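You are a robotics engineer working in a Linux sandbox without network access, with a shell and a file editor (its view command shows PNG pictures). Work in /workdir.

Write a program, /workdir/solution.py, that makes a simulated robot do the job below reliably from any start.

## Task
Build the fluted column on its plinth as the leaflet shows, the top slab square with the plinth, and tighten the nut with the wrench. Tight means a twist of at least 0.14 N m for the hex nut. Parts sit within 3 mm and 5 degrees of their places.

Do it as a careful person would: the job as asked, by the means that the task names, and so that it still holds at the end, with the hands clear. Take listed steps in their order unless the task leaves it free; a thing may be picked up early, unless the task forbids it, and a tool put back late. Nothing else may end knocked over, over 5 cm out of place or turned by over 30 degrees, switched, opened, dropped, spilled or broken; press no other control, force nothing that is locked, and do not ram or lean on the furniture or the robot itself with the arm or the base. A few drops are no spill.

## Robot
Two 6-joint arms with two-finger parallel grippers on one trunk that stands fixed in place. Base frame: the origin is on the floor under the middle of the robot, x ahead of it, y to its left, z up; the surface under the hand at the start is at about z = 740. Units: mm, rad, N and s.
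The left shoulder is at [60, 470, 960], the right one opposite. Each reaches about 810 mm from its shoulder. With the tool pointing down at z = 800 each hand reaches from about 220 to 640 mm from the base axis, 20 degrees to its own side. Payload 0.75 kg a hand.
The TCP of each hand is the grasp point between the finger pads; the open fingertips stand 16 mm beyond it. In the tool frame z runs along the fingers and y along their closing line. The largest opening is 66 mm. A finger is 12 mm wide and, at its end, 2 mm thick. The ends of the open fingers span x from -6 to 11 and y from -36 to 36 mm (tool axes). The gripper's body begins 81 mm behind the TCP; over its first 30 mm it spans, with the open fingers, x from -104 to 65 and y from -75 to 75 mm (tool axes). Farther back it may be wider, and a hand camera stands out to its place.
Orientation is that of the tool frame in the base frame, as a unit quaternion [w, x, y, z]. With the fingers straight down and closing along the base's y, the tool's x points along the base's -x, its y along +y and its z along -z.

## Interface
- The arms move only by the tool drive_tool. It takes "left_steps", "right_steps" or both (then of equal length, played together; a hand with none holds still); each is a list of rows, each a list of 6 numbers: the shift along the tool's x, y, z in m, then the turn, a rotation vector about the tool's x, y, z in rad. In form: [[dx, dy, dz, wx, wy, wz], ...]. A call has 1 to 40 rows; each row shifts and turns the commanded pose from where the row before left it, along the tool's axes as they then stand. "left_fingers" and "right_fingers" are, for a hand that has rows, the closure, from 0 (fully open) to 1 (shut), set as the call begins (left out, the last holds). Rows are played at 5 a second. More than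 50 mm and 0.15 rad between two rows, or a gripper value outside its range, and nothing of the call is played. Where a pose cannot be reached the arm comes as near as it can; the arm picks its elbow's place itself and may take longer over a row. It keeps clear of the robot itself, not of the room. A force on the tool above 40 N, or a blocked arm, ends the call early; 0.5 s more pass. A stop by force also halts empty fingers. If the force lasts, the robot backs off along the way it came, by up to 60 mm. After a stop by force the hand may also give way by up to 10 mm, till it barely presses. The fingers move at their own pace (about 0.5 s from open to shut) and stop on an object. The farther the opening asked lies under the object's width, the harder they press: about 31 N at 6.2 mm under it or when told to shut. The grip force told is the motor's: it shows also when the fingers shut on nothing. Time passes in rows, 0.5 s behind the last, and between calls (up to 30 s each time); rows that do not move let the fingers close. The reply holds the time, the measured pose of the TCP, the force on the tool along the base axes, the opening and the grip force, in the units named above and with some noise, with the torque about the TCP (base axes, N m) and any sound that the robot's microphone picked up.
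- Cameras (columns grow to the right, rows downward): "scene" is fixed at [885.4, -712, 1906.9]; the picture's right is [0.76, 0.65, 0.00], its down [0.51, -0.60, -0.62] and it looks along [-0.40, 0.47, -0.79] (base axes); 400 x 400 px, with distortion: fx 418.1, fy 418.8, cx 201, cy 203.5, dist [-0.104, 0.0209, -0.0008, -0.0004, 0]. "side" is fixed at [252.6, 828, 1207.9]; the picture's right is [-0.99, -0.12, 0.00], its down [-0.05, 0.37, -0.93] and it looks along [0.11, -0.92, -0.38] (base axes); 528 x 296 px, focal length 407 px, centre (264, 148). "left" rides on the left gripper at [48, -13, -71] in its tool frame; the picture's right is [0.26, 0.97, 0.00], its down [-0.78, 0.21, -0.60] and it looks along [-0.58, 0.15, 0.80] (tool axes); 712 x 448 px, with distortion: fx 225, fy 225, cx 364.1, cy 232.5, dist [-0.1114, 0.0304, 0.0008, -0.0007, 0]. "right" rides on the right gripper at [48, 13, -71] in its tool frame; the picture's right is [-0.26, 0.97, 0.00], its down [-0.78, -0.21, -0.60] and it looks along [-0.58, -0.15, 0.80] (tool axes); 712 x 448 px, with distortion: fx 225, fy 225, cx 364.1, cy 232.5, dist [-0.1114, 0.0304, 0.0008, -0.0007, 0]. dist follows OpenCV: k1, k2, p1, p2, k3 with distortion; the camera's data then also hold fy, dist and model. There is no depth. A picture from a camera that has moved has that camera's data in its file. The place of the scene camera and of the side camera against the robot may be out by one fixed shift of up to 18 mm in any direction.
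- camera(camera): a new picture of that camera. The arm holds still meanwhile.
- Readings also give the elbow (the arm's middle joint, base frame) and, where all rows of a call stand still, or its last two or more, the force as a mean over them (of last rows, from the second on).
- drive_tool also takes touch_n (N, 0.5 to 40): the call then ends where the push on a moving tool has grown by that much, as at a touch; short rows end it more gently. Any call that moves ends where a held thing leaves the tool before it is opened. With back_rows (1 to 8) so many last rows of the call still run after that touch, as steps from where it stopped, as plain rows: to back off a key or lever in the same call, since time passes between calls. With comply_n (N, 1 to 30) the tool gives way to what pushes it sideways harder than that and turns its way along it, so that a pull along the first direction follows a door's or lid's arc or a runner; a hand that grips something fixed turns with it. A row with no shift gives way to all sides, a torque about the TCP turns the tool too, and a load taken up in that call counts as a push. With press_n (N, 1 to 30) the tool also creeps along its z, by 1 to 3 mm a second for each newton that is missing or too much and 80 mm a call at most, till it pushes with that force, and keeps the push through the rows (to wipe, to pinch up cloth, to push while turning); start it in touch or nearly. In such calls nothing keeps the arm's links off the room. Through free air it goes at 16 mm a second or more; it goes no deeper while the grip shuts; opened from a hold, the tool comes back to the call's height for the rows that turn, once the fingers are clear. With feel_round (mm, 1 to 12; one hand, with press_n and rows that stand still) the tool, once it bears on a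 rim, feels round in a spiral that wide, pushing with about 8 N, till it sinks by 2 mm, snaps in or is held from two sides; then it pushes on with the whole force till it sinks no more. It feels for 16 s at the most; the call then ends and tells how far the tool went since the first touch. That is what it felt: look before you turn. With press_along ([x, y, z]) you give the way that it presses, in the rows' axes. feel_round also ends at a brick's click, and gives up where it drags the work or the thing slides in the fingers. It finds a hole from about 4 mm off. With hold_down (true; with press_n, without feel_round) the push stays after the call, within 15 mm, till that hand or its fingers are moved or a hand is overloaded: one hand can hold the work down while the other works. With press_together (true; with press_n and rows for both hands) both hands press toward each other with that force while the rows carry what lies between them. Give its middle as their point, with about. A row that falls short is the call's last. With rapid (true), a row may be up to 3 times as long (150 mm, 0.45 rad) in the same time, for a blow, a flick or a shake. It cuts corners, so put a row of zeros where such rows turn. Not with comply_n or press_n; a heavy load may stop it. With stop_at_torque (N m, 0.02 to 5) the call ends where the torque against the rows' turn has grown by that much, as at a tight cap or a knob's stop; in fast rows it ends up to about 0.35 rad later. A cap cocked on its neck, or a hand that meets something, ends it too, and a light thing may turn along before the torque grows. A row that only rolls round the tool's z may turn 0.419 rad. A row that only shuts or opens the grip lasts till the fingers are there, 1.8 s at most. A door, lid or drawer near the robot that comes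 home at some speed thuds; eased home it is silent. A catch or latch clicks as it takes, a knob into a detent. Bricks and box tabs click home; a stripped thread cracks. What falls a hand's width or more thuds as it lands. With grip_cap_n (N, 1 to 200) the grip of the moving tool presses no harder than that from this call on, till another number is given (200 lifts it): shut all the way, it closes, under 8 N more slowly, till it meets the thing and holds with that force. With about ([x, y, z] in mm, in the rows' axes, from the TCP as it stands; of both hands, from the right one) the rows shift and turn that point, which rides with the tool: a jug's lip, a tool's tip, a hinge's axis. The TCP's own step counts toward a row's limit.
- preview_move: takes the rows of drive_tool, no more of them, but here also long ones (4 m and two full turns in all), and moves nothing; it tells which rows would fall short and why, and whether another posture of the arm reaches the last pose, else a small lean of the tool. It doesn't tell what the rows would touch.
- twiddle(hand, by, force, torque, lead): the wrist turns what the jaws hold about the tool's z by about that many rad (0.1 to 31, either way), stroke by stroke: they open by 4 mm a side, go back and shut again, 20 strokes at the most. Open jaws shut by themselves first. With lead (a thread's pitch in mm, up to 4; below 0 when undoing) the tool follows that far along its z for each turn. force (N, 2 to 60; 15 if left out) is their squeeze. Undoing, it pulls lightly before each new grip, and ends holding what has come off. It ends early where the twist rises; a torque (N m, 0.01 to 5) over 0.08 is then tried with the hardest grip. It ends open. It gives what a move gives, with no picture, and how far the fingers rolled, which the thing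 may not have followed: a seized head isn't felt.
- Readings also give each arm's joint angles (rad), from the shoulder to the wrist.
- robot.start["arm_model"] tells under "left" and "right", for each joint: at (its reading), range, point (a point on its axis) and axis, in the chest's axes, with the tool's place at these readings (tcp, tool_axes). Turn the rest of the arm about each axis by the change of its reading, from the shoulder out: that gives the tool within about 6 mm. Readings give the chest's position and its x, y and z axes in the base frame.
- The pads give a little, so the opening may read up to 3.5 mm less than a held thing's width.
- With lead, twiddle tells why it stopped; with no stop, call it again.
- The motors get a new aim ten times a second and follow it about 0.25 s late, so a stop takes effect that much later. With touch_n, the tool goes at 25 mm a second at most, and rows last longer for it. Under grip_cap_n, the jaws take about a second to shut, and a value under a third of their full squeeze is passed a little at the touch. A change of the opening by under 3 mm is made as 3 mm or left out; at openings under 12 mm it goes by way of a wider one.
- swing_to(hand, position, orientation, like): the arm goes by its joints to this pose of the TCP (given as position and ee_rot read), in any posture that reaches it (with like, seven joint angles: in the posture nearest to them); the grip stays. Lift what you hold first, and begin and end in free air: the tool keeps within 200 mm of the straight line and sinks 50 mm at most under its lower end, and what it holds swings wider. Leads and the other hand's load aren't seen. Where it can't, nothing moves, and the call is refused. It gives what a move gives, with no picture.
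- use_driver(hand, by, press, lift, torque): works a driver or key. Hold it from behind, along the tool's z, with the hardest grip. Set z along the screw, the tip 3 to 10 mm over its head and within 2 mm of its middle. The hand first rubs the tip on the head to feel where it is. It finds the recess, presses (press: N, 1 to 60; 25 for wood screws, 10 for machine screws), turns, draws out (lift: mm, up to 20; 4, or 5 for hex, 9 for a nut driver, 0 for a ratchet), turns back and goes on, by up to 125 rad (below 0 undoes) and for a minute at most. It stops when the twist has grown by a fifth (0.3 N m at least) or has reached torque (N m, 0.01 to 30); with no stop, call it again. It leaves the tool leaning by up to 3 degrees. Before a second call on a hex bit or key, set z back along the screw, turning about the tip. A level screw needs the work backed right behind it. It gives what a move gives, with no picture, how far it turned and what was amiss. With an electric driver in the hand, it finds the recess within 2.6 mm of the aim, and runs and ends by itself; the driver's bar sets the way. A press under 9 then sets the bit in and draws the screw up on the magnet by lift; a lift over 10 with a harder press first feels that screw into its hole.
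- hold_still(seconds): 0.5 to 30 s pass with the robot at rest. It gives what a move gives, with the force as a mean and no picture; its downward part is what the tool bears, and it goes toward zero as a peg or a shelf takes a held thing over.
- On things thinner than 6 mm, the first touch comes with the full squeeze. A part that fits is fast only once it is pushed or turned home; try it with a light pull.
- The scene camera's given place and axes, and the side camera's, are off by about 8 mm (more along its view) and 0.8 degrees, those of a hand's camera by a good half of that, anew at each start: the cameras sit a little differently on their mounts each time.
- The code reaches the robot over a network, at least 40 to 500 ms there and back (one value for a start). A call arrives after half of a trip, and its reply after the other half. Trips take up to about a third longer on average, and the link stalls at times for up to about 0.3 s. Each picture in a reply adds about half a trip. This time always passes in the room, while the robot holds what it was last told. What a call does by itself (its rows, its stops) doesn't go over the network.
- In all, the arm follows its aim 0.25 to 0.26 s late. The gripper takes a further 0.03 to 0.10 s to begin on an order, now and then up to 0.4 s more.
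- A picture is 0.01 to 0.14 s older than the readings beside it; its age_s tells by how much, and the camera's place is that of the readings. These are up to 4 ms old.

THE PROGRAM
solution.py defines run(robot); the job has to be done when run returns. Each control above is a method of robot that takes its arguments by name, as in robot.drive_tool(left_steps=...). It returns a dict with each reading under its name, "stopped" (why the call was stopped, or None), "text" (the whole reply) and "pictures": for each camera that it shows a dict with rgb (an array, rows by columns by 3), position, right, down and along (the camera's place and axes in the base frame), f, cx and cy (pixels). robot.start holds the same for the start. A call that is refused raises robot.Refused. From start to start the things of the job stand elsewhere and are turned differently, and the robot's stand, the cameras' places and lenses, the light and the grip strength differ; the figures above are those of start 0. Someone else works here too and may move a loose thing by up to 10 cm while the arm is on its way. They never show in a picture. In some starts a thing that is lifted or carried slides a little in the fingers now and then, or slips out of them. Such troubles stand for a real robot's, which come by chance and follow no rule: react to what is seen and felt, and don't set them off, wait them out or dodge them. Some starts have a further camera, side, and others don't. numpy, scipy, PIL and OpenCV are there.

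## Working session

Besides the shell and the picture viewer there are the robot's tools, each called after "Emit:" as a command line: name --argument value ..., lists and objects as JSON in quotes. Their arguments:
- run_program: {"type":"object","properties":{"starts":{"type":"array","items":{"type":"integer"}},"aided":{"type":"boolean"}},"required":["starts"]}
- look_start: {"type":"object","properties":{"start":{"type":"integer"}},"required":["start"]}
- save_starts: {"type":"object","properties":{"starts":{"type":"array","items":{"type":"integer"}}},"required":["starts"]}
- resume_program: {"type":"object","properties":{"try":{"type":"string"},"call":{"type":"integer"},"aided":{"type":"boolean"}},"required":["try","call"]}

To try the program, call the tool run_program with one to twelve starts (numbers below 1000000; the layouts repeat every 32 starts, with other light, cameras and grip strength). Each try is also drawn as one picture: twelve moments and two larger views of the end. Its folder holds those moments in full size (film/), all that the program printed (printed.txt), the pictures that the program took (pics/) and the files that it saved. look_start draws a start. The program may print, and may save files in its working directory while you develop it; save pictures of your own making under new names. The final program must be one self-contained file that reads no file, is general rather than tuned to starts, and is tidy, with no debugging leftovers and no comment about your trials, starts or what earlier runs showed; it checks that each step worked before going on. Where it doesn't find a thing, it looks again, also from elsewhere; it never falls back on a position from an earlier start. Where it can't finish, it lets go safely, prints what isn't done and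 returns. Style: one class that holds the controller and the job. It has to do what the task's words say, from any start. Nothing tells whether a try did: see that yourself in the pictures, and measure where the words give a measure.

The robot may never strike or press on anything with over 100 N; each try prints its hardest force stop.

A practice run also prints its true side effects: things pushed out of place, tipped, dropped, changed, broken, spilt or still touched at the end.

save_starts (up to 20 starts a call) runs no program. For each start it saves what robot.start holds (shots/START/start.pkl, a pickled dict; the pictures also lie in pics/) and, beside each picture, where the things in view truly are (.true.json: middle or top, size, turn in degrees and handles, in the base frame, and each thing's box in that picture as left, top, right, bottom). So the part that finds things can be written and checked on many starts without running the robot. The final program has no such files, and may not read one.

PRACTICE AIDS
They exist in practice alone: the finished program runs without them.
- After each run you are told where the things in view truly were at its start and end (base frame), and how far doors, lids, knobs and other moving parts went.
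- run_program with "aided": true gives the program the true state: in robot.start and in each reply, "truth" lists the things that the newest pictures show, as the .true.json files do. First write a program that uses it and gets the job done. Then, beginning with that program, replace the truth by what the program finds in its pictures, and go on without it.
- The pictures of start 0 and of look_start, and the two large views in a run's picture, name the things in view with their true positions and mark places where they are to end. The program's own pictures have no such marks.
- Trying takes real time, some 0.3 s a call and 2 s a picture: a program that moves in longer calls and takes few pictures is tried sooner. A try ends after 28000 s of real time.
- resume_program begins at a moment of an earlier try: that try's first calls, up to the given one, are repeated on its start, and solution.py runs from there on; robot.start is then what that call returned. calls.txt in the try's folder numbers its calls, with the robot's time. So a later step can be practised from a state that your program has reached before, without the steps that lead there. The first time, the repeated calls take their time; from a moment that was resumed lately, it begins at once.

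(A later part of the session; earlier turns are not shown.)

```bash
cd /workdir && cat src/60_carry.py
```

```text
    # ------------------------------------------------------------ planning a carry

    def loose(self, kind=None):
        return [part for part in self.parts if (kind is None or part.kind is kind) and part.fitted is None]

    def column(self):
        return [part for part in self.parts if part.fitted is not None]

    def whim(self, kind):
        """Random extra costs for a kind's grasps, so that what went wrong is tried in another way."""
        return self.rng.uniform(0, min(self.setbacks, 3), len(kind.grasps)) + self.rng.uniform(0, min(self.setbacks, 3))

    def takes(self, part, ignoring=(), besides=()):
        """Stations for taking a part from where it lies; a ring that hangs on the tenons has to rise farther."""
        lift = LIFT * (2 if part.kind in TOP_RINGS and self.off_axis(part.pose) < 20 else 1)
        solids = self.standing([part, *ignoring], sunk=4) + moved(part.kind.solids, part.pose) + list(besides)
        return [Station(hand, part.kind, [shift(z=lift) @ pose, pose], solids, TAKE_PLAY, self.whim(part.kind))
                for hand in SIDE for pose in alike(part.kind, part.pose)]

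    def column_to_come(self, kind):
        """The solids of the column as it may stand by the time that a part of this kind is due."""
        return moved([SHAFT] + [CAPITAL] * (kind is not STAVE), self.plinth.pose)

    def hemmed_in_later(self, part):
        """Whether a part will be much harder to reach once the column stands."""
        own = np.array([hold.cost for hold in part.kind.grasps])
        now, later = (min(*[(costs + own).min() for costs in cheapest(self.takes(part, self.loose(), besides), len(own)).values()], 20)
                      for besides in ([], self.column_to_come(part.kind)))
        return later > max(now + 3.5, 8) and self.off_axis(part.pose) > 65

    def puts(self, part, ways, ignoring=()):
        """Stations for bringing a part along one of these ways, each a list of its poses and an extra cost."""
        solids, balls = self.standing([part, *ignoring], sunk=4), part.kind.balls
        loose = [s for other in self.loose() if other not in (part, *ignoring) for s in moved(other.kind.solids, other.pose)]
        return [Station(hand, part.kind, way, solids, PUT_PLAY, extra) for way, extra in ways for hand in SIDE
                if clearances(apply(way[1], balls[:, :3]), balls[:, 3], loose, 9).min() > 4]

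    def free_spots(self, part, stance, away):
        """Poses of a part in this stance on bare places, at least that far from the plinth, each with a cost for being cramped or near the edge."""
        mesh, spots, solids = part.kind.mesh, at_height(SPOTS, self.table), self.standing([part])[1:]
        stance = shift(*-apply(stance, mesh.middle)[:2]) @ stance
        radius = np.linalg.norm(apply(stance, mesh.points)[:, :2], axis=1).max()
        room = np.minimum(clearances(spots + 6 * UP, radius, solids, 90), 0.6 * clearances(spots + 120 * UP, radius, solids, 150))
        margin, height = self.survey.margin(spots), apply(stance, mesh.points)[:, 2].max()
        keep = (room > 22) & (np.linalg.norm(spots - self.plinth.pose[:3, 3], axis=1) > away) & (margin > radius + 20)
        return [(shift(*spot) @ rot_z(yaw) @ stance, cost) for spot, cost in zip(spots[keep], 60 / room[keep] + height / margin[keep])
                for yaw in deg(np.arange(0, 360 / part.kind.turns, 30))]

    def stops(self, part, stance, away, ignoring):
        """For each free spot its cost, and the stations for setting a part down there and for taking it up again."""
        kind = part.kind
        solids = self.standing([part, *ignoring], sunk=4) + self.column_to_come(kind)
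        return [(cramped, [Station(hand, kind, [shift(z=LIFT) @ pose] * 2 + [pose], solids + moved(kind.solids, rest), TAKE_PLAY)
                           for hand in SIDE for pose in alike(kind, rest)])
                for rest, cramped in self.free_spots(part, stance, away)]

    def staged(self, part, takes, puts=None, away=140, ignoring=(), stance=np.eye(4)):
        """The cheapest carry to a bare place, from which another grasp leads on to one of the puts."""
        own = np.array([hold.cost for hold in part.kind.grasps])
        ends = [cheapest(stations, len(own)) for stations in (takes, puts) if stations is not None]
        if not all(np.isfinite(list(end.values())).any() for end in ends):
            return None
        options = [(sum(min((stop.bound + end[stop.hand] + own).min() for stop in stops) for end in ends) + cramped, cramped, stops)
                   for cramped, stops in self.stops(part, stance, away, ignoring)]
        best = None
        for bound, cramped, stops in sorted(options, key=lambda option: option[0])[:60]:
            if bound + 0.7 >= (best.cost if best else np.inf):
                break
            legs = [best_carry(takes, stops, 60)] + ([best_carry(stops, puts, 60)] if puts else [])
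            if all(legs) and sum(leg.cost for leg in legs) + cramped < (best.cost if best else np.inf):
                best = legs[0]
                best.cost, best.staged = sum(leg.cost for leg in legs) + cramped, True
        return best

    def relaid(self, part, takes, ignoring):
        """The carry that lays a lying stave down again in such a way that it can be stood up from there."""
        upright = [stop for cramped, stops in self.stops(part, np.eye(4), 140, ignoring)[::7] for stop in stops]
        return self.staged(part, takes, upright, 140, ignoring, levelled(STAVE.mesh, part.pose, 0))

    def route(self, part, ways, ignoring=(), regrip=1.5):
        """The next carry that gets a part onto one of these ways, or nearer to that; None if there is none.

        Without ways, the part is to go to a bare place."""
        takes = self.takes(part, ignoring)
        puts = self.puts(part, ways, ignoring) if ways else None
        direct = best_carry(takes, puts or [])
        if puts == [] or (direct and direct.cost < AWKWARD + regrip):
            return direct
        staged = self.staged(part, takes, puts, 140 if ways else 240, ignoring)
        if not direct and part.kind is STAVE and part.pose[2, 2] < 0.7 and (not staged or staged.cost > 3 * AWKWARD + regrip):
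            return self.relaid(part, takes, ignoring) or staged
        return staged if staged and (not direct or staged.cost + regrip < direct.cost) else direct

    def burdens(self, part):
        """The loose parts that lie on this one."""
        raised = [s for z in range(6, 25, 4) for s in moved(part.kind.solids, shift(z=z) @ part.pose)]
        return [other for other in self.loose()
                if other is not part and clearances(apply(other.pose, other.kind.balls[:, :3]), 0.0, raised, 3).min() < 2.5
                and apply(other.pose, other.kind.mesh.middle)[2] > apply(part.pose, part.kind.mesh.middle)[2] - 3]

    def in_the_way(self, part, ways):
        """The loose parts that have to go before this one can be carried; none if that would not help."""
        ends = np.array([part.pose[:3, 3]] + [way[-1][:3, 3] for way, _ in ways[:1]])
        near = sorted((other for other in self.loose() if other is not part),
                      key=lambda other: np.linalg.norm(ends - other.pose[:3, 3] - other.kind.height / 2 * UP, axis=1).min() - other.kind.height)[:5]
        groups = itertools.chain(*(itertools.combinations(near, count) for count in (1, 2)), [near])
        if self.route(part, ways, near, regrip=np.inf):
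            return next((group for group in groups if self.route(part, ways, group, regrip=np.inf)), near)
        return []

    # ------------------------------------------------------------ carrying

    def sight(self, view):
        """How far the column so far seems moved in this picture, by what is left of the arm's errors."""
        column = [(part.kind.mesh, part.pose) for part in self.column()]
        others = [(part.kind.mesh, view.tools[hand] @ part.in_hand) for hand, part in self.held.items() if part]
        others += [(part.kind.mesh, part.pose) for part in self.loose() if part.in_hand is None]
        pivot = self.on_plinth(np.clip(view.eye[2] - TABLE - 100, 0, ROD_TOP))
        fit = fit_pose(joined(column, pivot), pivot, [view], [1.5, 1.5, 1.0, 0.002, 0.002, 0.003], (7, 4, 2.5), others)
        return fit.pose @ inv(pivot) if fit.score > 0.3 and fit.count > 40 else np.eye(4)

    def check(self, part, views, slack, depth):
        """Fits a part's pose to close pictures, which have to show it within about so many mm across and in height."""
        mesh = part.kind.mesh
        across = np.linalg.norm(((mesh.points - mesh.middle) @ part.pose[:2, :3].T), axis=1).max()
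        fit = fit_on_level(mesh, part.pose, views, slack, depth, 0.001 if is_level(part.pose) else 1.5 / mesh.radius,
                           0.02 + 0.6 * slack / across, (10, 5, 3), self.blockers([part]))
        if fit.score < SEEN:
            raise Trouble(f"the {part.kind.name} is not where it was expected")
        part.pose = fit.pose @ (rot_z(heading(inv(fit.pose) @ part.pose)) if part.kind.turns == ROUND else np.eye(4))
        return fit

    def take(self, part, carry):
        """Picks the part up, after two close looks at it."""
        hand, hold = carry.hand, carry.grasp
        self.park(OTHER[hand])
        self.fingers(hand, hold.width + 2 * carry.play)
        part.pose = carry.start
        self.travel(hand, inverse(hand, part.pose @ hold.tool @ shift(z=-BACK_OFF)))
        views = [self.picture(hand)]
        self.check(part, views, 2.0, 0.7)
        self.slide(hand, part.pose @ hold.tool @ shift(z=-18), rest=2)
        views.append(self.picture(hand))
        self.check(part, views, 1.2, 1.5)
        T = part.pose @ hold.tool
        self.slide(hand, T, speed=4, rest=1)
        self.settle(hand, T, shift(*TIP), [1.2, 0.9, 0.9, 1.5, 2, 1.5], tries=4, learn=False)
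        self.fingers(hand, 0, rest=2)
        if not (hold.width - 4.5 if carry.lift > 10 else 4) < self.width(hand) < hold.width + 4:
            raise Trouble(f"the {part.kind.name} is not between the fingers")
        part.in_hand = inv(self.tool(hand)) @ part.pose
        part.in_hand[1, 3] -= apply(part.in_hand @ hold.tool, TIP)[1]
        part.fitted, self.held[hand] = None, part
        if part.kind is SPANNER and self.spanner_home is None:
            self.spanner_home = part.pose
        self.withdraw(hand, shift(z=carry.lift) @ self.tool(hand))

    def gauge(self, hand, within=0.8):
        """Finds how the load sits in the fingers; the other hand looks too if it has slid and the own camera leaves doubt."""
        part, views = self.held[hand], [self.picture(hand)]
        mesh, expected, others = part.kind.mesh, part.in_hand, self.blockers()
        pivot = inv(expected) @ shift(*TIP)
        loosely = spread_about(pivot, [1.5, 0.7, 2.0, 0.06, 0.06, 0.06])
        slid = [expected @ pivot @ twist_pose(step * sign) @ inv(pivot) for step in np.diag([0, 0, 5, 0.15, 0.15, 0.15])[2:] for sign in (-1, 1)]
        firm = fit_pose(mesh, expected, views, spread_about(pivot, [0.6, 0.5, 0.6, 0.025, 0.004, 0.025]), (8, 4, 3), others, carrier=hand)
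        fit = best_fit(mesh, [expected] + slid, views, loosely, others, hand)
        fit = firm if firm.score > max(0.45, fit.score - 0.03) else fit
        part.in_hand = fit.pose
        self.local = self.sight(views[0])
        for attempt in range(2):
            if fit is firm or (fit.score > 0.45 and fit.doubt[:2].max() < within):
                break
            view = self.look_at(OTHER[hand], apply(self.tool(hand) @ fit.pose, mesh.middle * 0.5), 130 + mesh.radius / 2,
                                unlike=[view.eye for view in views])
            if view:
                view.move(self.local @ inv(self.sight(view)))
                views.append(view)
                fit = best_fit(mesh, [fit.pose, expected] + slid, views, loosely, others, hand)
                part.in_hand = fit.pose
        if fit.score < 0.3:
            part.in_hand = expected
            raise Trouble(f"the {part.kind.name} is not to be seen in the hand")
        if part.kind.turns == ROUND:
            part.in_hand = part.in_hand @ rot_z(heading(inv(part.in_hand) @ expected))
        return fit

    def guide(self, hand, poses, allowed, speed=5.0, tries=10, touching=False):
        """Brings the load straight through these poses; returns what is still amiss at the last, in its own axes."""
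        part = self.held[hand]
        way = [self.local @ pose @ inv(part.in_hand) for pose in poses]
        self.slide(hand, *way, speed=speed, rest=1, learn=not touching)
        return self.settle(hand, way[-1], part.in_hand, allowed, tries, learn=not touching)

    def load_pose(self, hand):
        return inv(self.local) @ self.tool(hand) @ self.held[hand].in_hand

    def convey(self, hand, way):
        """Takes the load to the second pose of its way and finds how it sits in the hand."""
        tool = inv(self.held[hand].in_hand)
        self.travel(hand, inverse(hand, way[0] @ tool))
        if gap(*way[:2])[0] > 1:
            self.slide(hand, way[1] @ tool, speed=14, rest=2)
        self.gauge(hand)

    def release(self, hand, resting, play=PUT_PLAY + 1):
        part = self.held[hand]
        part.pose, part.in_hand, self.held[hand] = resting, None, None
        self.trail[hand] = [self.tool(hand) @ shift(z=-BACK_OFF)]
        self.fingers(hand, self.width(hand) + 2 * play, rest=3)
        self.withdraw(hand, rest=2)

    def let_go(self, hand, resting, mishaps=()):
        """Opens the fingers a little, backs them off the load, and finds where it has come to rest: as meant, or near a mishap."""
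        part, released = self.held[hand], self.load_pose(hand)
        self.release(hand, resting)
        view = self.picture(hand)
        view.move(inv(self.sight(view)))
        starts = [between(resting, released, share) for share in np.linspace(0, 1, int(gap(resting, released)[0] / 6) + 2)]
        fit = best_fit(part.kind.mesh, starts + list(mishaps), [view], [1.2, 1.2, 1.5, 0.02, 0.02, 0.04], self.blockers([part]))
        if fit.score < SEEN:
            raise Trouble(f"the {part.kind.name} did not stay where it was put")
        part.pose = fit.pose

    def lower(self, hand, resting):
        self.local = np.eye(4)
        self.guide(hand, [shift(z=6) @ resting], [3, 3, 1.5, 0.5, 0.5, 3], tries=5)
        self.guide(hand, [resting], [3, 3, 1.2, 0.8, 0.8, 3], speed=2, tries=0, touching=True)
        self.let_go(hand, resting)

    def set_down(self, hand, way):
        self.convey(hand, way)
        self.lower(hand, way[-1])

    def unload(self, hand):
        """Sets the load down in the grasp that it has: the spanner where it was first found, else on a bare place if there is one."""
        part = self.held[hand]
        as_held = Record(grasps=[Record(tool=inv(part.in_hand), width=self.width(hand))])
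        places = self.free_spots(part, np.eye(4), 140) + self.free_spots(part, levelled(part.kind.mesh, part.pose, 0), 140)
        solids = self.standing(sunk=4)
        stations = [Station(hand, as_held, [shift(z=LIFT) @ pose] * 2 + [pose], solids, PUT_PLAY, extra)
                    for pose, extra in places + [(self.spanner_home, -20) if part.kind is SPANNER else (part.pose, 20)]]
        for station in sorted(stations, key=lambda station: station.bound[0])[:80]:
            if np.isfinite(station.bound[0]) and np.isfinite(station.cost(0)):
                self.travel(hand, inverse(hand, station.way[0] @ inv(part.in_hand)))
                with suppress(Trouble):
                    self.gauge(hand)
                return self.lower(hand, station.way[-1])
        raise Trouble(f"there is no place to set the {part.kind.name} down")

    def set_aside(self, group):
        """Carries one of these parts to a bare place; False if none of them can be carried."""
        for part in group:
            carry = None if self.burdens(part) else self.route(part, [])
            if carry:
                self.take(part, carry)
                self.set_down(carry.hand, carry.way)
                return True
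        return False

    def drags(self, part, pose):
        """Straight ways, as shifts, that take a part from this pose to where there is more room, each with a cost."""
        balls, mesh, drags = part.kind.balls, part.kind.mesh, []
        lowest = apply(pose, mesh.points)[:, 2].min()
        around = [s for s in self.standing([part]) if s.pose[2, 3] + np.abs(s.pose[2, :3]) @ s.half > lowest + 3.5]
        for step, length in itertools.product(at_height(circle(1, 16), 0), (25, 50, 90)):
            way = [shift(*step * length * share) for share in np.linspace(0, 1, 6)]
            room = np.array([clearances(apply(T @ pose, balls[:, :3]), balls[:, 3], around, 60).min() for T in way])
            middle = apply(way[-1] @ pose, mesh.middle)
            if room.min() > min(room[0], 5) - 0.5 and room[-1] > 12 and self.survey.margin(middle) > mesh.radius:
                far = min(np.linalg.norm((middle - shoulder)[:2]) for shoulder in SHOULDER.values())
                drags.append((way, 60 / room[-1] + 300 / max(clearances(middle + 120 * UP, 0.0, around, 110), 1) + length / 50
                              + max(far - 550, 0) / 15 + max(-room[0] - 2, 0)))
        return drags

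    def tug_clear(self, part):
        """Drags a part that is hemmed in, by whatever of it the fingers can reach, to where there is more room."""
        solids, options = self.standing([part], sunk=4), []
        for pose, holds, hand in itertools.product(alike(part.kind, part.pose), getattr(part.kind, "tugs", []), SIDE):
            takes = [Station(hand, holds, [shift(z=2) @ pose, pose], solids, 3.0, self.whim(holds))]
            if np.isfinite(cheapest(takes, len(holds.grasps))[hand]).any():
                puts = [Station(hand, holds, [T @ pose for T in way], solids, 3.0, cost) for way, cost in self.drags(part, pose @ holds.swing)]
                options += [(carry, holds.swing) for carry in [best_carry(takes, puts)] if carry]
        if not options:
            raise Trouble(f"there is no way to carry the {part.kind.name}")
        carry, swing = min(options, key=lambda option: option[0].cost)
        self.take(part, carry)
        self.local = np.eye(4)
        self.slide(carry.hand, shift(*(carry.way[-1] - carry.start)[:3, 3]) @ self.tool(carry.hand), speed=5, learn=False)
        resting, tip = shift(z=-carry.lift) @ self.load_pose(carry.hand) @ swing, shift(*apply(self.tool(carry.hand), TIP))
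        self.let_go(carry.hand, resting, [tip @ rot_z(turn) @ inv(tip) @ resting for turn in deg([-50, -37, -25, -12, 12, 25, 37, 50])])

    def bring(self, part, ways):
        """Fetches a part onto one of these ways, or else to a bare place; clears the way or changes the grasp where need be."""
        regrip = 1.5
        for attempt in range(7):
            if part.kind is NUT:
                self.inspect_nut(part)
            burdens = self.burdens(part)
            carry = None if burdens else self.route(part, ways, regrip=regrip)
            if not carry:
                if not self.set_aside(burdens or self.in_the_way(part, ways)):
                    self.tug_clear(burdens[0] if burdens else part)
                continue
            self.take(part, carry)
            if not carry.staged:
                self.convey(carry.hand, carry.way)
                return carry
            self.set_down(carry.hand, carry.way)
            if not ways:
                return carry
            regrip += 5
        raise Trouble(f"the {part.kind.name} could not be fetched")
```

```bash
cd /workdir && cat src/30_parts.py src/80_run.py && cat x16.py devlog.py
```

```text
# ---------------------------------------------------------------- the parts

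@functools.lru_cache(maxsize=None)
def hand_mesh(width):
    return make_mesh(*[loft(finger_sections(width, side)) for side in (-1, 1)], block(-24, 24, -75, 75, -110, -75),
                     block(-35, 35, -35, 35, -220, -110))


def placed(part, pose):
    return apply(pose, part[0]), part[1]


def bulge(reach, radius):
    return [(reach - radius * (1 - np.cos(a)), radius * (1 + np.sin(a))) for a in np.linspace(-np.pi / 2, np.pi / 2, 9)]


STAVE_LENGTH, COLLAR, STAVE_HALF = 162.0, 125.3, 6.3
SHAFT_OUTLINE = np.array([(0, 11.4), (0, -11.4), (9.7, -15.6), (11.3, -10.6), (12.3, -5.3), (12.6, 0), (12.3, 5.3),
                          (11.3, 10.6), (9.7, 15.6)]) - [STAVE_HALF, 0]
TENON_OUTLINE = np.array([(0, 11.4), (0, -11.4), (7, -14.4), (8.45, -9.8), (9.35, -4.9), (9.65, 0), (9.35, 4.9),
                          (8.45, 9.8), (7, 14.4)]) - [STAVE_HALF, 0]
PLINTH_TOP, STEP_TOP, BOSS_TOP, ROD_TOP, SLOT_RADIUS = 24.0, 28.0, 47.0, 210.0, 35.3
TENON_TOP, COLLAR_TOP = STEP_TOP + STAVE_LENGTH, STEP_TOP + COLLAR
NUT_HEIGHT, NUT_HALF, PITCH, HEAD_HEIGHT = 6.5, 6.5, 1.25, 5.8
HANDLE = rot_z(deg(166.2)) @ shift(y=2.9)
ROUND = 16
BOARD_TOP, RAIL_TOP, PEG_TOP, RAILS, PEG = 5.0, 17.0, 18.5, (-20, 60), shift(25, -75)


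def spanner_mesh():
    """The origin is where the nut sits in the open jaw, whose mouth faces along x."""
    outer = [(8.8, 7.5), (7.2, 10.5), (2.9, 13.1), (-3.3, 13.9), (-9.5, 12.2), (-15, 5.8), (-16.5, -3), (-12.5, -10.8),
             (-6.3, -14.8), (0.4, -14.7), (5.8, -11.9), (9.4, -7.6)]
    inner = [(9, 6.6), (6, 6.6), (2, 6.6), (-2, 6.6), (-4.8, 6.6), (-7.9, 2.8), (-7.9, -2.8), (-5.2, -6.6), (-3, -6.6),
             (1, -6.6), (6, -6.6), (9.4, -6.6)]
    head = loft([[(*i, 0), (*i, HEAD_HEIGHT), (*o, HEAD_HEIGHT), (*o, 0)] for i, o in zip(inner, outer)])
    handle = loft([[(x, -w, 2.2), (x, w, 2.2), (x, w, 4.6), (x, -w, 4.6)] for x, w in ((15, 9), (33, 6.9), (142, 5.6))])
    eye = turned([(6.7, 1), (10.2, 1), (10.2, 7.4), (6.7, 7.4)], count=20)
    return make_mesh(head, placed(handle, HANDLE), placed(eye, HANDLE @ shift(151.8)))


def plinth_mesh():
    corner = 1 / np.cos(np.pi / 8)
    boss = turned([(28.4 * corner, STEP_TOP), (28.4 * corner, 42), (26.2 * corner, BOSS_TOP - 0.3)], False, 8, np.pi / 8)
    rod = turned([(3.7, BOSS_TOP), (3.7, 192.9), (4, 193), (4, ROD_TOP - 1), (3, ROD_TOP)], False, 16)
    strips = [placed(block(60.5, 74.7, -52, 52, 1, 15.2), rot_z(k * np.pi / 2)) for k in range(4)]
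    return make_mesh(block(-60.2, 60.2, -60.2, 60.2, 1, PLINTH_TOP), turned([(41.2, PLINTH_TOP), (41.2, STEP_TOP)], False),
                     boss, rod, *strips)


def grasps(point, closing, width, steepest, cost=0.0, beyond=0.0, lowest=None, on=shift()):
    """Holds with the fingertips at this point, the tool leaning about the closing line.

    Their lower corner goes no deeper than the level lowest, which is the point's unless given.  All is in the axes of on."""
    holds = []
    for lean, flip in itertools.product(deg(np.arange(-steepest, steepest + 1, 10)), (-1, 1)):
        steep, rise = min(abs(lean), 1.4), max(TIP_HALF * abs(np.sin(lean)) - (0 if lowest is None else point[2] - lowest), 0)
        tip = frame(point, -UP, np.multiply(closing, flip)) @ shift(z=-rise) @ rot_y(lean) @ shift(z=beyond * abs(np.sin(lean)))
        holds.append(Record(tool=on @ tip @ shift(*-TIP), width=width, lean=lean, cost=cost + 0.6 * steep ** 2 + 0.8 * np.clip(lean - 0.3, 0, 1.1)))
    return holds


def tug(width, lowest_tip, steepest, on, skew=0.0):
    """Holds for dragging a lying part.  Fingers that come askew open wider, and swing the part into line as they close."""
    opening = (width + 2 * TIP_HALF * abs(np.sin(skew))) / np.cos(skew)
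    return Record(swing=on @ rot_z(skew) @ inv(on),
                  grasps=grasps((0, 0, lowest_tip), (0, 1, 0), opening, steepest, 3 * abs(skew), on=on @ rot_z(skew)))


def ring_kind(name, mesh, inner, outer, height, level, lowest, rounding=None, turns=ROUND):
    rim = circle((inner + outer) / 2, 20)
    balls = np.c_[at_height(rim, height / 2), np.full(20, np.hypot(outer - inner, height) / 2)]
    body = solid(shift(z=height / 2), (outer, outer, height / 2), outer if rounding is None else rounding, outer - inner)
    holds = [hold for rise, cost in ((0, 0), (3.5, 4))
             for hold in grasps(((inner + outer) / 2, 0, level + rise), (1, 0, 0), outer - inner, 50, cost, lowest=lowest + rise)]
    return Record(name=name, mesh=mesh, solids=[body], balls=balls, height=height, turns=turns, inner=inner, outer=outer, grasps=holds)


def stave_grasps():
    """By the tenon's faces; by its edges, also askew; and by the shaft's edges from the front or the back."""
    holds = grasps((-1.5, 0, 152), (1, 0, 0), 9.6, 70) + grasps((0.7, 0, 152), (0, 1, 0), 28.8, 130, cost=2.5, beyond=3.5)
    for skew in deg([-20, 20]):
        askew = grasps((0, 0, 0), (0, 1, 0), 27.0, 80, cost=4.5, beyond=8.0, on=shift(0.7, 0, 152) @ rot_z(skew))
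        holds += [hold for hold in askew if abs(hold.lean) > 0.8]
    for (face, depth), (along, cost) in itertools.product(((-1, 4.0), (1, 5.4)), ((81, 2.0), (22, 3.5))):
        holds += grasps((0, 0, -depth), (0, 1, 0), 31.2, 40, cost, on=shift(z=along) @ rot_y(-face * np.pi / 2))
    return holds


# turns: in how many ways a part can lie turned about its z and look the same.
BASE_RING = ring_kind("base ring", make_mesh(turned([(42.3, 0), *bulge(57.8, 7.7), (49.2, 15.5), (49.2, 19.6), (42.3, 19.6)])),
                      42.3, 57.8, 20.0, 4.0, 2.0)
NECK_RING = ring_kind("neck ring", make_mesh(turned([(39.4, 0), *bulge(49.4, 4.7), (39.4, 9.4)])), 39.4, 49.4, 10.0, 2.5, 1.8)
FLARED_RING = ring_kind("flared ring", make_mesh(turned([(39.3, 0), (45.5, 0), (55, 13.5), (55, 15.8), (39.3, 15.8)])),
                        39.3, 55.0, 16.0, 9.0, 7.0)
SLAB = ring_kind("top slab", make_mesh(pierced(circle(57.2 * np.sqrt(2), 4, -np.pi / 4), 39.3, 14, 12)),
                 39.3, 57.2, 14.0, 6.0, 5.0, rounding=0.0, turns=4)
SLAB.balls = np.vstack([SLAB.balls, np.c_[circle(66, 4, np.pi / 4), [7] * 4, [16] * 4]])
SLAB_TOP = COLLAR_TOP + NECK_RING.height + FLARED_RING.height + SLAB.height
STAVE = Record(
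    name="stave", height=STAVE_LENGTH, turns=1,
    mesh=make_mesh(loft([at_height(SHAFT_OUTLINE, 0), at_height(SHAFT_OUTLINE, COLLAR),
                         at_height(TENON_OUTLINE, COLLAR + 0.2), at_height(TENON_OUTLINE, STAVE_LENGTH)])),
    solids=[solid(shift(z=COLLAR / 2), (STAVE_HALF, 14.8, COLLAR / 2), 3), solid(shift(-1.5, 0, 143.6), (4.8, 12.8, 18.4), 1)],
    balls=np.array([(0, y, z, 9) for y in (-7, 7) for z in np.linspace(8, 154, 8)], float),
    grasps=stave_grasps(),
    tugs=[tug(31.2, -depth, 60, shift(z=along) @ rot_y(-face * np.pi / 2), skew)
          for face, depth in ((-1, 4.0), (1, 5.4)) for along in (15, 62, 110) for skew in deg([0, -40, 40])])
STRAP_TOP = SLAB_TOP + 5
STRAP = Record(
    name="strap", height=5.0, turns=2, mesh=make_mesh(pierced([(52, -14), (52, 14), (-52, 14), (-52, -14)], 4.3, 4.8, 4)),
    solids=[solid(shift(z=2.5), (52, 14, 2.5))],
    balls=np.array([(x, y, 2.5, 7.5) for x in np.linspace(-45, 45, 6) for y in (-7, 7)]),
    grasps=[hold for x in (0, -14, 14) for hold in grasps((x, 0, 0.6), (0, 1, 0), 28.0, 50, abs(x) / 7)],
    tugs=[tug(28.0, 0.6, 50, shift(x)) for x in (36, 47)]
    + [tug(28.0, 0.6, 50, shift(x), skew) for x in (0, 15, 30, 45) for skew in deg([-50, -35, 35, 50])])
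NUT = Record(
    name="nut", height=NUT_HEIGHT, turns=6, solids=[solid(shift(z=3.2), (7, 7, 3.2), 7)], balls=np.array([(0, 0, 3.2, 7.0)]),
    mesh=make_mesh(pierced(circle(NUT_HALF / np.cos(np.pi / 6), 6, -np.pi / 6), 4, NUT_HEIGHT - 0.2, 4)),
    grasps=grasps((0, 0, 1.0), (1, 0, 0), 2 * NUT_HALF, 50),
    tugs=[Record(swing=shift(), grasps=grasps((x, 0, 2.0), (0, 1, 0), 15.0, 80, x, lowest=0)) for x in (0, 2.5)])
SPANNER = Record(
    name="spanner", height=HEAD_HEIGHT, turns=1, mesh=spanner_mesh(),
    solids=[solid(shift(-3.5, 0, 3), (13.5, 14.5, 3), 13), solid(HANDLE @ shift(88, 0, 3.5), (74, 7, 3))],
    balls=np.c_[apply(HANDLE, [(x, 0, 3.5) for x in np.linspace(0, 152, 9)]), [15, 10, 8, 8, 8, 8, 8, 8, 11]],
    grasps=[hold for x, cost in ((75, 0), (95, 0.7)) for hold in grasps(apply(HANDLE, (x, 0, 0.3)), HANDLE[:3, 1], 12.5, 50, cost)])
PLINTH = Record(
    name="plinth", turns=4, height=PLINTH_TOP, mesh=plinth_mesh(),
    solids=[solid(shift(z=7.5), (75, 52, 7.5)), solid(shift(z=7.5), (52, 75, 7.5)), solid(shift(z=12), (60, 60, PLINTH_TOP - 12)),
            solid(shift(z=BOSS_TOP / 2), (27.8, 27.8, BOSS_TOP / 2), 22), solid(shift(z=ROD_TOP / 2), (4, 4, ROD_TOP / 2), 4)])
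BOARD = Record(
    name="tool board", turns=1, height=BOARD_TOP,
    mesh=make_mesh(block(-45, 45, -100, 100, 1, BOARD_TOP), *[block(-42.5, 42.5, y - 5, y + 5, BOARD_TOP, RAIL_TOP) for y in RAILS],
                   placed(turned([(4.7, BOARD_TOP), (4.7, PEG_TOP), (2.2, PEG_TOP), (2.2, 23)], False, 12), PEG)),
    solids=[solid(shift(), (45, 100, BOARD_TOP)), solid(PEG, (4.7, 4.7, PEG_TOP), 4.7), solid(PEG, (2.2, 2.2, 23), 2.2),
            *[solid(shift(y=y), (42.5, 5, RAIL_TOP)) for y in RAILS]])
RACK = Record(name="rack", turns=2, height=30.0, mesh=make_mesh(block(-125, 125, -60, 60, 1, 30)), solids=[solid(shift(), (126, 61, 30))])
LEAFLET = Record(
    name="leaflet", turns=2, height=0.0,
    mesh=make_mesh(loft([at_height([(-x, -210), (x, -210), (x, 210), (-x, 210)], z) for x, z in ((96, 1), (1, 265))])),
    solids=[solid(shift(side * (53 - half), 0, 132) @ rot_y(-side * 0.345) @ shift(z=length - 143), (half, 214, length))
            for side in (-1, 1) for half, length in ((7, 143), (30, 95))])
SHAFT, CAPITAL = solid(shift(z=TENON_TOP / 2), (43, 43, TENON_TOP / 2), 43), solid(shift(z=SLAB_TOP - 12), (58, 58, 18))
LEAFLET_ORDER = [PLINTH, BASE_RING, STAVE, NECK_RING, FLARED_RING, SLAB, STRAP, NUT]
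TOP_RINGS = LEAFLET_ORDER[3:6]
# Tightening drags the top of the column round a little, so slab and strap are laid this far ahead.
DRAG = deg(2.0)
# A part's place on the plinth, and how far off it may seem when it is seated: along x, y and z (mm), tilt and turn (degrees).
SEATS = {BASE_RING.name: (shift(z=PLINTH_TOP), [2.2, 2.2, 1.3, 1.05, 12]),
         STAVE.name: (shift(SLOT_RADIUS, 0, STEP_TOP), [3, 5.5, 8, 2.5, 8]),
         NECK_RING.name: (shift(z=COLLAR_TOP), [3, 3, 3, 3.5, 12]),
         FLARED_RING.name: (shift(z=COLLAR_TOP + NECK_RING.height), [3, 3, 3, 3.5, 12]),
         SLAB.name: (shift(z=SLAB_TOP - SLAB.height) @ rot_z(DRAG), [3, 3, 3, 3, 4.5]),
         STRAP.name: (shift(z=SLAB_TOP) @ rot_z(np.pi / 2 + DRAG), [3.5, 3.5, 4, 4, 3]),
         NUT.name: (shift(z=ROD_TOP - 4.7), [2.5, 2.5, 3, 12, 31])}
TABLE_TOP, ROBOT_STAND = solid(shift(450, 0, -50), (900, 1100, 50)), solid(shift(-50, 0, 801), (228, 620, 31))
UNSEEN = Record(solids=[solid(shift(450, 0, 850), (900, 1100, 110)), solid(shift(800, 0, 850), (230, 1100, 165))])

    def return_spanner(self):
        carry = self.bring(self.loose(SPANNER)[0], [([shift(z=LIFT) @ self.spanner_home] * 2 + [self.spanner_home], 0)])
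        self.lower(carry.hand, self.spanner_home)

    # ------------------------------------------------------------ the job as a whole

    def spanner_is_home(self):
        if self.spanner_home is None:
            return True
        return any(part.in_hand is None and np.less(gap(part.pose, self.spanner_home), (25, 0.2)).all() for part in self.loose(SPANNER))

    def steps_left(self):
        """What is still to do, in the leaflet's order: in words, the kind of thing that it takes, and how."""
        methods = {BASE_RING.name: self.fit_base_ring, STAVE.name: self.fit_stave, STRAP.name: self.fit_strap, NUT.name: self.start_nut}
        steps = [(f"fit the {kind.name}", kind, methods.get(kind.name, functools.partial(self.fit_top_ring, kind)))
                 for kind in LEAFLET_ORDER[1:] for count in range(self.missing(kind) + len(self.loose(kind)))]
        steps += [("run the nut down", NUT, self.run_nut_down)] * (not self.snug)
        steps += [("tighten the nut", SPANNER, self.tighten)] * (not self.tight)
        return steps + [("put the spanner back", SPANNER, self.return_spanner)] * (not self.spanner_is_home())

    def free_hand(self, hand):
        """After a step went wrong: backs the hand out, sets down what it still holds, and parks it."""
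        load = self.held[hand]
        if load:
            self.reply = self.robot.hold_still(seconds=1.0)
            if self.width(hand) < 4:
                load.pose, load.in_hand, self.held[hand] = self.tool(hand) @ load.in_hand, None, None
                self.parts.remove(load)
                self.lost.append(load)
        elif self.width(hand) >= 4 and self.reply[hand + "_finger_force"] > 2:
            self.fingers(hand, self.width(hand) + 12, rest=3, grip_cap_n=200)
        with suppress(Trouble):
            self.withdraw(hand)
        if self.held[hand]:
            with suppress(Trouble):
                self.unload(hand)
        self.park(hand)
        if self.held[hand]:
            raise Trouble(f"the {load.kind.name} could not be set down")
        self.fingers(hand, OPEN, grip_cap_n=200)

    def free_hands(self):
        for hand in sorted(SIDE, key=lambda hand: self.tool(hand)[2, 3]):
            self.free_hand(hand)

    def advance(self):
        """Does the next step, looking over the table first if anything is in doubt."""
        if not self.calibrated:
            self.take_stock(self.calibrate())
        elif self.in_doubt:
            self.free_hands()
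            self.take_stock(self.tour(scatter=1.0))
        self.in_doubt, before = False, self.steps_left()
        if not before:
            return
        words, kind, step = before[0]
        if not self.loose(kind) and step != self.run_nut_down:
            raise Trouble(f"no {kind.name} is to be seen")
        step()
        if [words for words, _, _ in self.steps_left()] == [words for words, _, _ in before]:
            self.setbacks += 1
            print(f"Could not {words} this time.")
        else:
            self.setbacks = 0

    def build(self):
        for attempt in range(MOST_STEPS):
            if not (self.steps_left() or self.in_doubt) or self.setbacks > MOST_SETBACKS:
                break
            try:
                self.advance()
            except Trouble as trouble:
                self.setbacks, self.in_doubt = self.setbacks + 1, True
                print(f"Looking again, because {trouble}.")
        for attempt in range(3):
            with suppress(Trouble):
                self.free_hands()
                break
        left = dict.fromkeys(words for words, _, _ in self.steps_left())
        print("Not done: " + ", ".join(left) + "." if left else "The column is built and its nut is tight.")


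def run(robot):
    ColumnBuilder(robot).build()
OVER=(465,40)

def overtighten(b):
    """goes on pulling to learn where the thread gives"""
    pull=ColumnBuilder.pull_spanner
    def state(b,hand):
        b.picture(hand);print('   OVER turned %.0f'%np.degrees(b.turned),'slab',tr(b,SLAB),'strap',tr(b,STRAP),'nut',tr(b,NUT),'plinth',tr(b,PLINTH))
    def more(b,hand,axis,start,stop):
        if not b.__dict__.get('over'): start=pull(b,hand,axis,start,stop)
        if b.tight or b.__dict__.get('over'):
            print('OVER from here');tool=inv(b.held[hand].in_hand);b.tight=False;b.over=True;state(b,hand)
            for k in range(30):
                if start-deg(5)<stop-0.01: return start
                b.swivel(hand,b.local@axis,tool,start,start-deg(5),step=deg(2),rest=2);start-=deg(5);b.turned+=deg(5)
                heard='crack' in b.reply['text'];twist=b.twist_felt(hand)
                if k%3==2 or heard: state(b,hand)
                if heard: print('CRACK',b.reply['text'][-300:])
                if heard or twist>0.9 or b.turned>deg(200): break
            b.tight=True
        return start
    ColumnBuilder.pull_spanner=more
def run(robot):
    r=Counted(robot);r.cap=2200;b=ColumnBuilder(r);b.G=np.eye(4);job_spies();print(os.getcwd())
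    if any(abs(t['centre'][0]-OVER[0])+abs(t['centre'][1]-OVER[1])<2 for t in r.truth or [] if t['name']=='column plinth'): overtighten(b)
    guarded(b,b.build)

import pickle,time,traceback
np.set_printoptions(precision=2,suppress=True,linewidth=170)
class OutOfTime(BaseException): pass
class Counted:
    cap=1e9
    def __init__(s,robot,n=0): s._r=robot;s.n=n;s.start=robot.start;s.Refused=robot.Refused;s.truth=robot.start.get('truth');s.t=robot.start.get('t',0);s.seen={t['name']:t for t in s.truth or []}
    def __getattr__(s,k):
        f=getattr(s._r,k)
        def g(**a):
            if s.t>s.cap: raise OutOfTime()
            s.n+=1;o=f(**a);s.t=o.get('t',s.t)
            if o.get('stopped') or any('out of reach' in k or 'fall short' in k for k in o): print('   !! call',s.n,k,o.get('stopped'),[k_+': '+str(o[k_])[:150] for k_ in o if 'reach' in k_ or 'short' in k_])
            for k_ in o:
                if 'sound' in k_ or 'heard' in k_: print('   ~~ call',s.n,k_,o[k_])
            if 'truth' in o and o.get('pictures'):
                s.truth=o['truth']
                for t in s.truth: s.seen[t['name']]=t
            return o
        return g
def pack(views): return [{k:x for k,x in v.__dict__.items() if k not in('tones','clear')} for v in views]

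import glob
KIND={'fluted stave':STAVE,'base ring':BASE_RING,'thin neck ring':NECK_RING,'flared ring':FLARED_RING,'square top slab':SLAB,'steel strap':STRAP,'hex nut':NUT,'spanner':SPANNER,'column plinth':PLINTH}
LEAF={0:(607,-260,-7),4:(740,-200,0),38:(700,-275,1),45:(660,-85,5),52:(620,-270,3),63:(700,-140,-3)}
def truth_pose(t):
    k=KIND[t['name']];T=shift(*t['centre'][:2],t['foot_top_z'][0])@rot_z(deg(t['yaw']))
    if k is PLINTH: T=T@rot_z(np.pi/2)
    if k is SPANNER: T=T@shift(76.5,2,1)@rot_z(deg(13.8))
    if k is STAVE and t['tilt']>45: T=shift(*t['centre'])@rot_z(deg(t['yaw']))@rot_y(-np.pi/2)@shift(z=-81)
    return T
def fixtures_for(P,leaf=None):
    x,y,a=leaf or (P[0,3]+200,P[1,3]-220,0)
    return [Part(BOARD,P@shift(-155,30)),Part(RACK,P@shift(-30,240)),Part(LEAFLET,shift(x,y,P[2,3])@rot_z(deg(a))@shift(97))]
KINDS={k.name:k for k in [*KIND.values(),BOARD,RACK,LEAFLET]};KINDS['unseen']=UNSEEN;UNSEEN.name='unseen'
class _P(pickle.Pickler):
    def persistent_id(s,o): return o.name if isinstance(o,Record) and any(o is k for k in KINDS.values()) else None
class _U(pickle.Unpickler):
    def persistent_load(s,n): return KINDS[n]
def _mk(cls,d):
    o=cls.__new__(cls);o.__dict__.update(d);return o
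def save(b,name=None,**extra):
    d={k:v for k,v in b.__dict__.items() if k not in('robot','reply','parts','held','plinth','lost','fixtures','survey') and not callable(v)}
    for k in 'parts','lost','fixtures': d['_'+k]=[dict(p.__dict__) for p in getattr(b,k)]
    d['_held']={h:b.parts.index(p) if p else None for h,p in b.held.items()};d['_stand']=dict(STAND)
    d['_survey']=b.survey and dict(b.survey.__dict__,views=[],layers={},inland=b.survey.inland.astype(np.float16))
    d['_reply']={k:v for k,v in b.reply.items() if k!='pictures'};d['_n']=b.robot.n;d['_extra']=extra
    _P(open(name or 'ck_%d.pkl'%b.robot.n,'wb')).dump(d)
def load(robot,path):
    d=_U(open(path,'rb')).load();n=d.pop('_n');r=Counted(robot,n) if robot else None;b=ColumnBuilder.__new__(ColumnBuilder);b.robot=r
    for k in 'parts','lost','fixtures': setattr(b,k,[_mk(Part,p) for p in d.pop('_'+k)])
    b.held={h:None if i is None else b.parts[i] for h,i in d.pop('_held').items()};STAND.update(d.pop('_stand'))
    S=d.pop('_survey');b.survey=S and _mk(Survey,dict(S,inland=S['inland'].astype(float)))
    b.plinth=next((p for p in b.parts if p.kind is PLINTH),None);b.reply=d.pop('_reply');b.extra=d.pop('_extra');b.__dict__.update(d);return b
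def six(T): return pose_twist(T)*[1,1,1,57.3,57.3,57.3]
def spy(name,after=None,before=None):
    f=getattr(ColumnBuilder,name)
    def g(b,*a,**k):
        pre=before(b,*a,**k) if before else None
        o=f(b,*a,**k)
        if after:
            m=after(b,o,pre,*a,**k)
            if m is not None: print('%4d %5.0fs %-7s'%(b.robot.n,b.robot.t,name),m,flush=True)
        return o
    setattr(ColumnBuilder,name,g)
SHOTS=[]
def _shot(b,o,pre,*a,**k):
    SHOTS.append(dict(n=b.robot.n,local=b.local,view={k:x for k,x in o.__dict__.items() if k not in('tones','clear','rgb')},errors=b.errors,truth=b.robot.truth,
                      parts=[(p.kind.name,p.pose,p.in_hand,[h for h in SIDE if b.held[h] is p],p.fitted) for p in b.parts]))
def true_near(b,part):
    c=apply(inv(b.G)@part.pose,part.kind.mesh.middle);L=[t for t in b.robot.truth or [] if KIND.get(t['name']) is part.kind]
    if not L: return ''
    t=min(L,key=lambda t:np.linalg.norm(t['centre']-c));return 'TRUE c%s yaw %s tilt %s'%(np.array(t['centre'])-c,t['yaw'],t['tilt'])
TRACK=[]
def _pl_before(b,hand,commands,rest=0,**k): return b.read_joints(hand),b.command[hand].copy(),b.robot.t
def _pl_after(b,o,pre,hand,commands,rest=0,**k):
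    TRACK.append(dict(n=b.robot.n,hand=hand,q0=pre[0],c0=pre[1],t0=pre[2],t=b.robot.t,commands=np.array(commands),rest=rest,q=b.read_joints(hand),ok=o,opt=k,aim=b.__dict__.get('_aim'),held=b.held[hand] and b.held[hand].kind.name,F=b.reply[hand+'_contact_force'],M=b.reply[hand+'_wrist_torque'],w=b.width(hand)));b._aim=None
def _tr_before(b,hand,path,*a,**k): b._aim=path[-1]-b.errors[hand][:6]
def dump_track(): pickle.dump(TRACK,open('track.pkl','wb'));pickle.dump(SHOTS,open('shots.pkl','wb'))
def to_file():
    import builtins
    f=open('log.txt','w');globals()['print']=lambda *a,**k:builtins.print(*a,file=f,flush=True)
def spies():
    to_file()
    spy('picture',_shot);spy('play',_pl_after,_pl_before);spy('track',None,_tr_before)
    spy('take',lambda b,o,pre,p,c,**k:'%s %s w%.1f lean %.0f cost %.1f width %.1f at %s'%(p.kind.name,c.hand,c.grasp.width,np.degrees(c.grasp.lean),c.cost,b.width(c.hand),p.pose[:3,3].round()))
    spy('check',lambda b,o,pre,p,*a,**k:'%s score %.2f n%d moved %s'%(p.kind.name,o.score,o.count,six(inv(pre)@o.pose).round(1)),lambda b,p,*a,**k:p.pose)
    spy('gauge',lambda b,o,pre,h,*a,**k:'score %.2f n%d doubt %s moved %s local %s'%(o.score,o.count,o.doubt[:3].round(1),six(inv(pre)@o.pose).round(1),(apply(b.local,b.tool(h)[:3,3])-b.tool(h)[:3,3]).round(1)),lambda b,h,*a,**k:b.held[h].in_hand)
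    spy('guide',lambda b,o,pre,h,P,*a,**k:'z%.1f calls %d off %s F%s'%(P[-1][2,3]-b.plinth.pose[2,3],b.robot.n-pre,(-o*[1,1,1,57.3,57.3,57.3]).round(1),np.round(b.reply[h+'_contact_force'])),lambda b,*a,**k:b.robot.n)
    spy('spot_nut',lambda b,o,pre,p,v:'z%.2f behind %.0f %s'%(p.pose[2,3]-b.plinth.pose[2,3]-STRAP_TOP,np.degrees(o),tr(b,NUT)))
    spy('twist_felt',lambda b,o,pre,h:'%.2f turned %.0f off %s w%.1f'%(o,np.degrees(b.turned),six(inv(b.on_plinth(STRAP_TOP))@b.load_pose(h)).round(1),b.width(h)))
    spy('plan_strokes',lambda b,o,pre,p:'%s lean %.0f sweep %.0f cost %.1f'%(o.hand,np.degrees(o.grasp.lean),np.degrees(o.sweep),o.cost))
    spy('let_go',lambda b,o,pre,h,P,*a:'off %s %s'%(six(inv(P)@pre.pose).round(1),true_rel(b,pre)),lambda b,h,*a:b.held[h])
def true_rel(b,part):
    c=apply(inv(b.G)@part.pose,part.kind.mesh.middle);L=[t for t in b.robot.truth or [] if KIND.get(t['name']) is part.kind]
    if not L: return ''
    t=min(L,key=lambda t:np.linalg.norm(t['centre']-c));P=apply(inv(b.G),b.plinth.pose[:3,3]);d=np.array(t['centre'])-P.round()
    return 'TRUE %s r%.1f az%.0f yaw %s tilt %s'%(d,np.hypot(*d[:2]),np.degrees(np.arctan2(d[1],d[0])),t['yaw'],t['tilt'])

def tr(b,kind):
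    L=[t for t in b.robot.truth or [] if KIND.get(t['name']) is kind]
    if not L: return 'unseen'
    t=L[0];P=apply(inv(b.G),b.plinth.pose[:3,3]).round();return 'T%s y%s t%s'%(np.array(t['centre'])-P,t['yaw'],t['tilt'])
def fm(b,h,A):
    F=np.array(b.reply.get(h+'_mean force',b.reply[h+'_contact_force']),float);M=np.array(b.reply[h+'_wrist_torque'],float);r=(b.tool(h)[:3,3]-A[:3,3])/1000
    return 'F%s tz%.2f w%.1f g%.1f'%(F.round(0),(M+np.cross(r,F))[2],b.width(h),b.reply[h+'_finger_force'])

def stock_text(b):
    out=[]
    for p in b.loose():
        c=apply(p.pose,p.kind.mesh.middle);out.append('%s%s%s'%(p.kind.name[:6],c.round().astype(int).tolist(),'' if is_level(p.pose) else '/'))
    return 'fitted %d missing %s | %s'%(len(b.column()),[k.name for k in KIND.values() if b.missing(k)],' '.join(out))
def _workplace(b,o,pre):
    t=b.robot.seen.get('column plinth');b.G=np.eye(4)
    if t: b.G=b.plinth.pose@inv(min(alike(PLINTH,truth_pose(t)),key=lambda T:abs(heading(T))))
    return 'plinth %s G %s fixtures %s'%(b.plinth.pose[:3,3].round(1),(b.plinth.pose[:3,3]-apply(inv(b.G),b.plinth.pose[:3,3])).round(1),[(f.kind.name,f.pose[:2,3].round().tolist()) for f in b.fixtures])
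def _adv(b):
    save(b);dump_track();print('---- %4d %5.0fs cpu %.0f  next: %s%s'%(b.robot.n,b.robot.t,time.process_time(),[w for w,_,_ in b.steps_left()][:1],' (in doubt)'*b.in_doubt))
def job_spies():
    spies()
    spy('find_workplace',_workplace);spy('advance',None,_adv);spy('take_stock',lambda b,o,pre,v:'%d views '%len(v)+stock_text(b))
    spy('inspect_nut',lambda b,o,pre,p:'score %.2f n%d tilt %.0f z %.1f %s'%(o.score,o.count,np.degrees(np.arccos(min(1,p.pose[2,2]))),p.pose[2,3]-b.table,true_near(b,p)))
    spy('tug_clear',lambda b,o,pre,p:p.kind.name);spy('set_aside',lambda b,o,pre,g:'%s %s'%([p.kind.name for p in g],o));spy('free_hand',lambda b,o,pre,h:h)
    def note(b,kind,fits):
        if len(fits)==1 and hasattr(fits[0],'likeness') and b.plinth and b.off_axis(fits[0].pose)<45 and len(b.column())>1: print('     still_there',kind.name,'score %.2f n%d likeness %.2f'%(fits[0].score,fits[0].count,fits[0].likeness))
    ColumnBuilder.note=note
def guarded(b,f):
    try: f()
    except OutOfTime: print('OUT OF TIME')
    except Exception: print(traceback.format_exc())
    dump_track();import resource,builtins
    m='END calls %d t %.0f cpu %.0f rss %d left %s'%(b.robot.n,b.robot.t,time.process_time(),resource.getrusage(resource.RUSAGE_SELF).ru_maxrss//1000,list(dict.fromkeys(w for w,_,_ in b.steps_left()))[:2]);print(m);builtins.print(m)
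```

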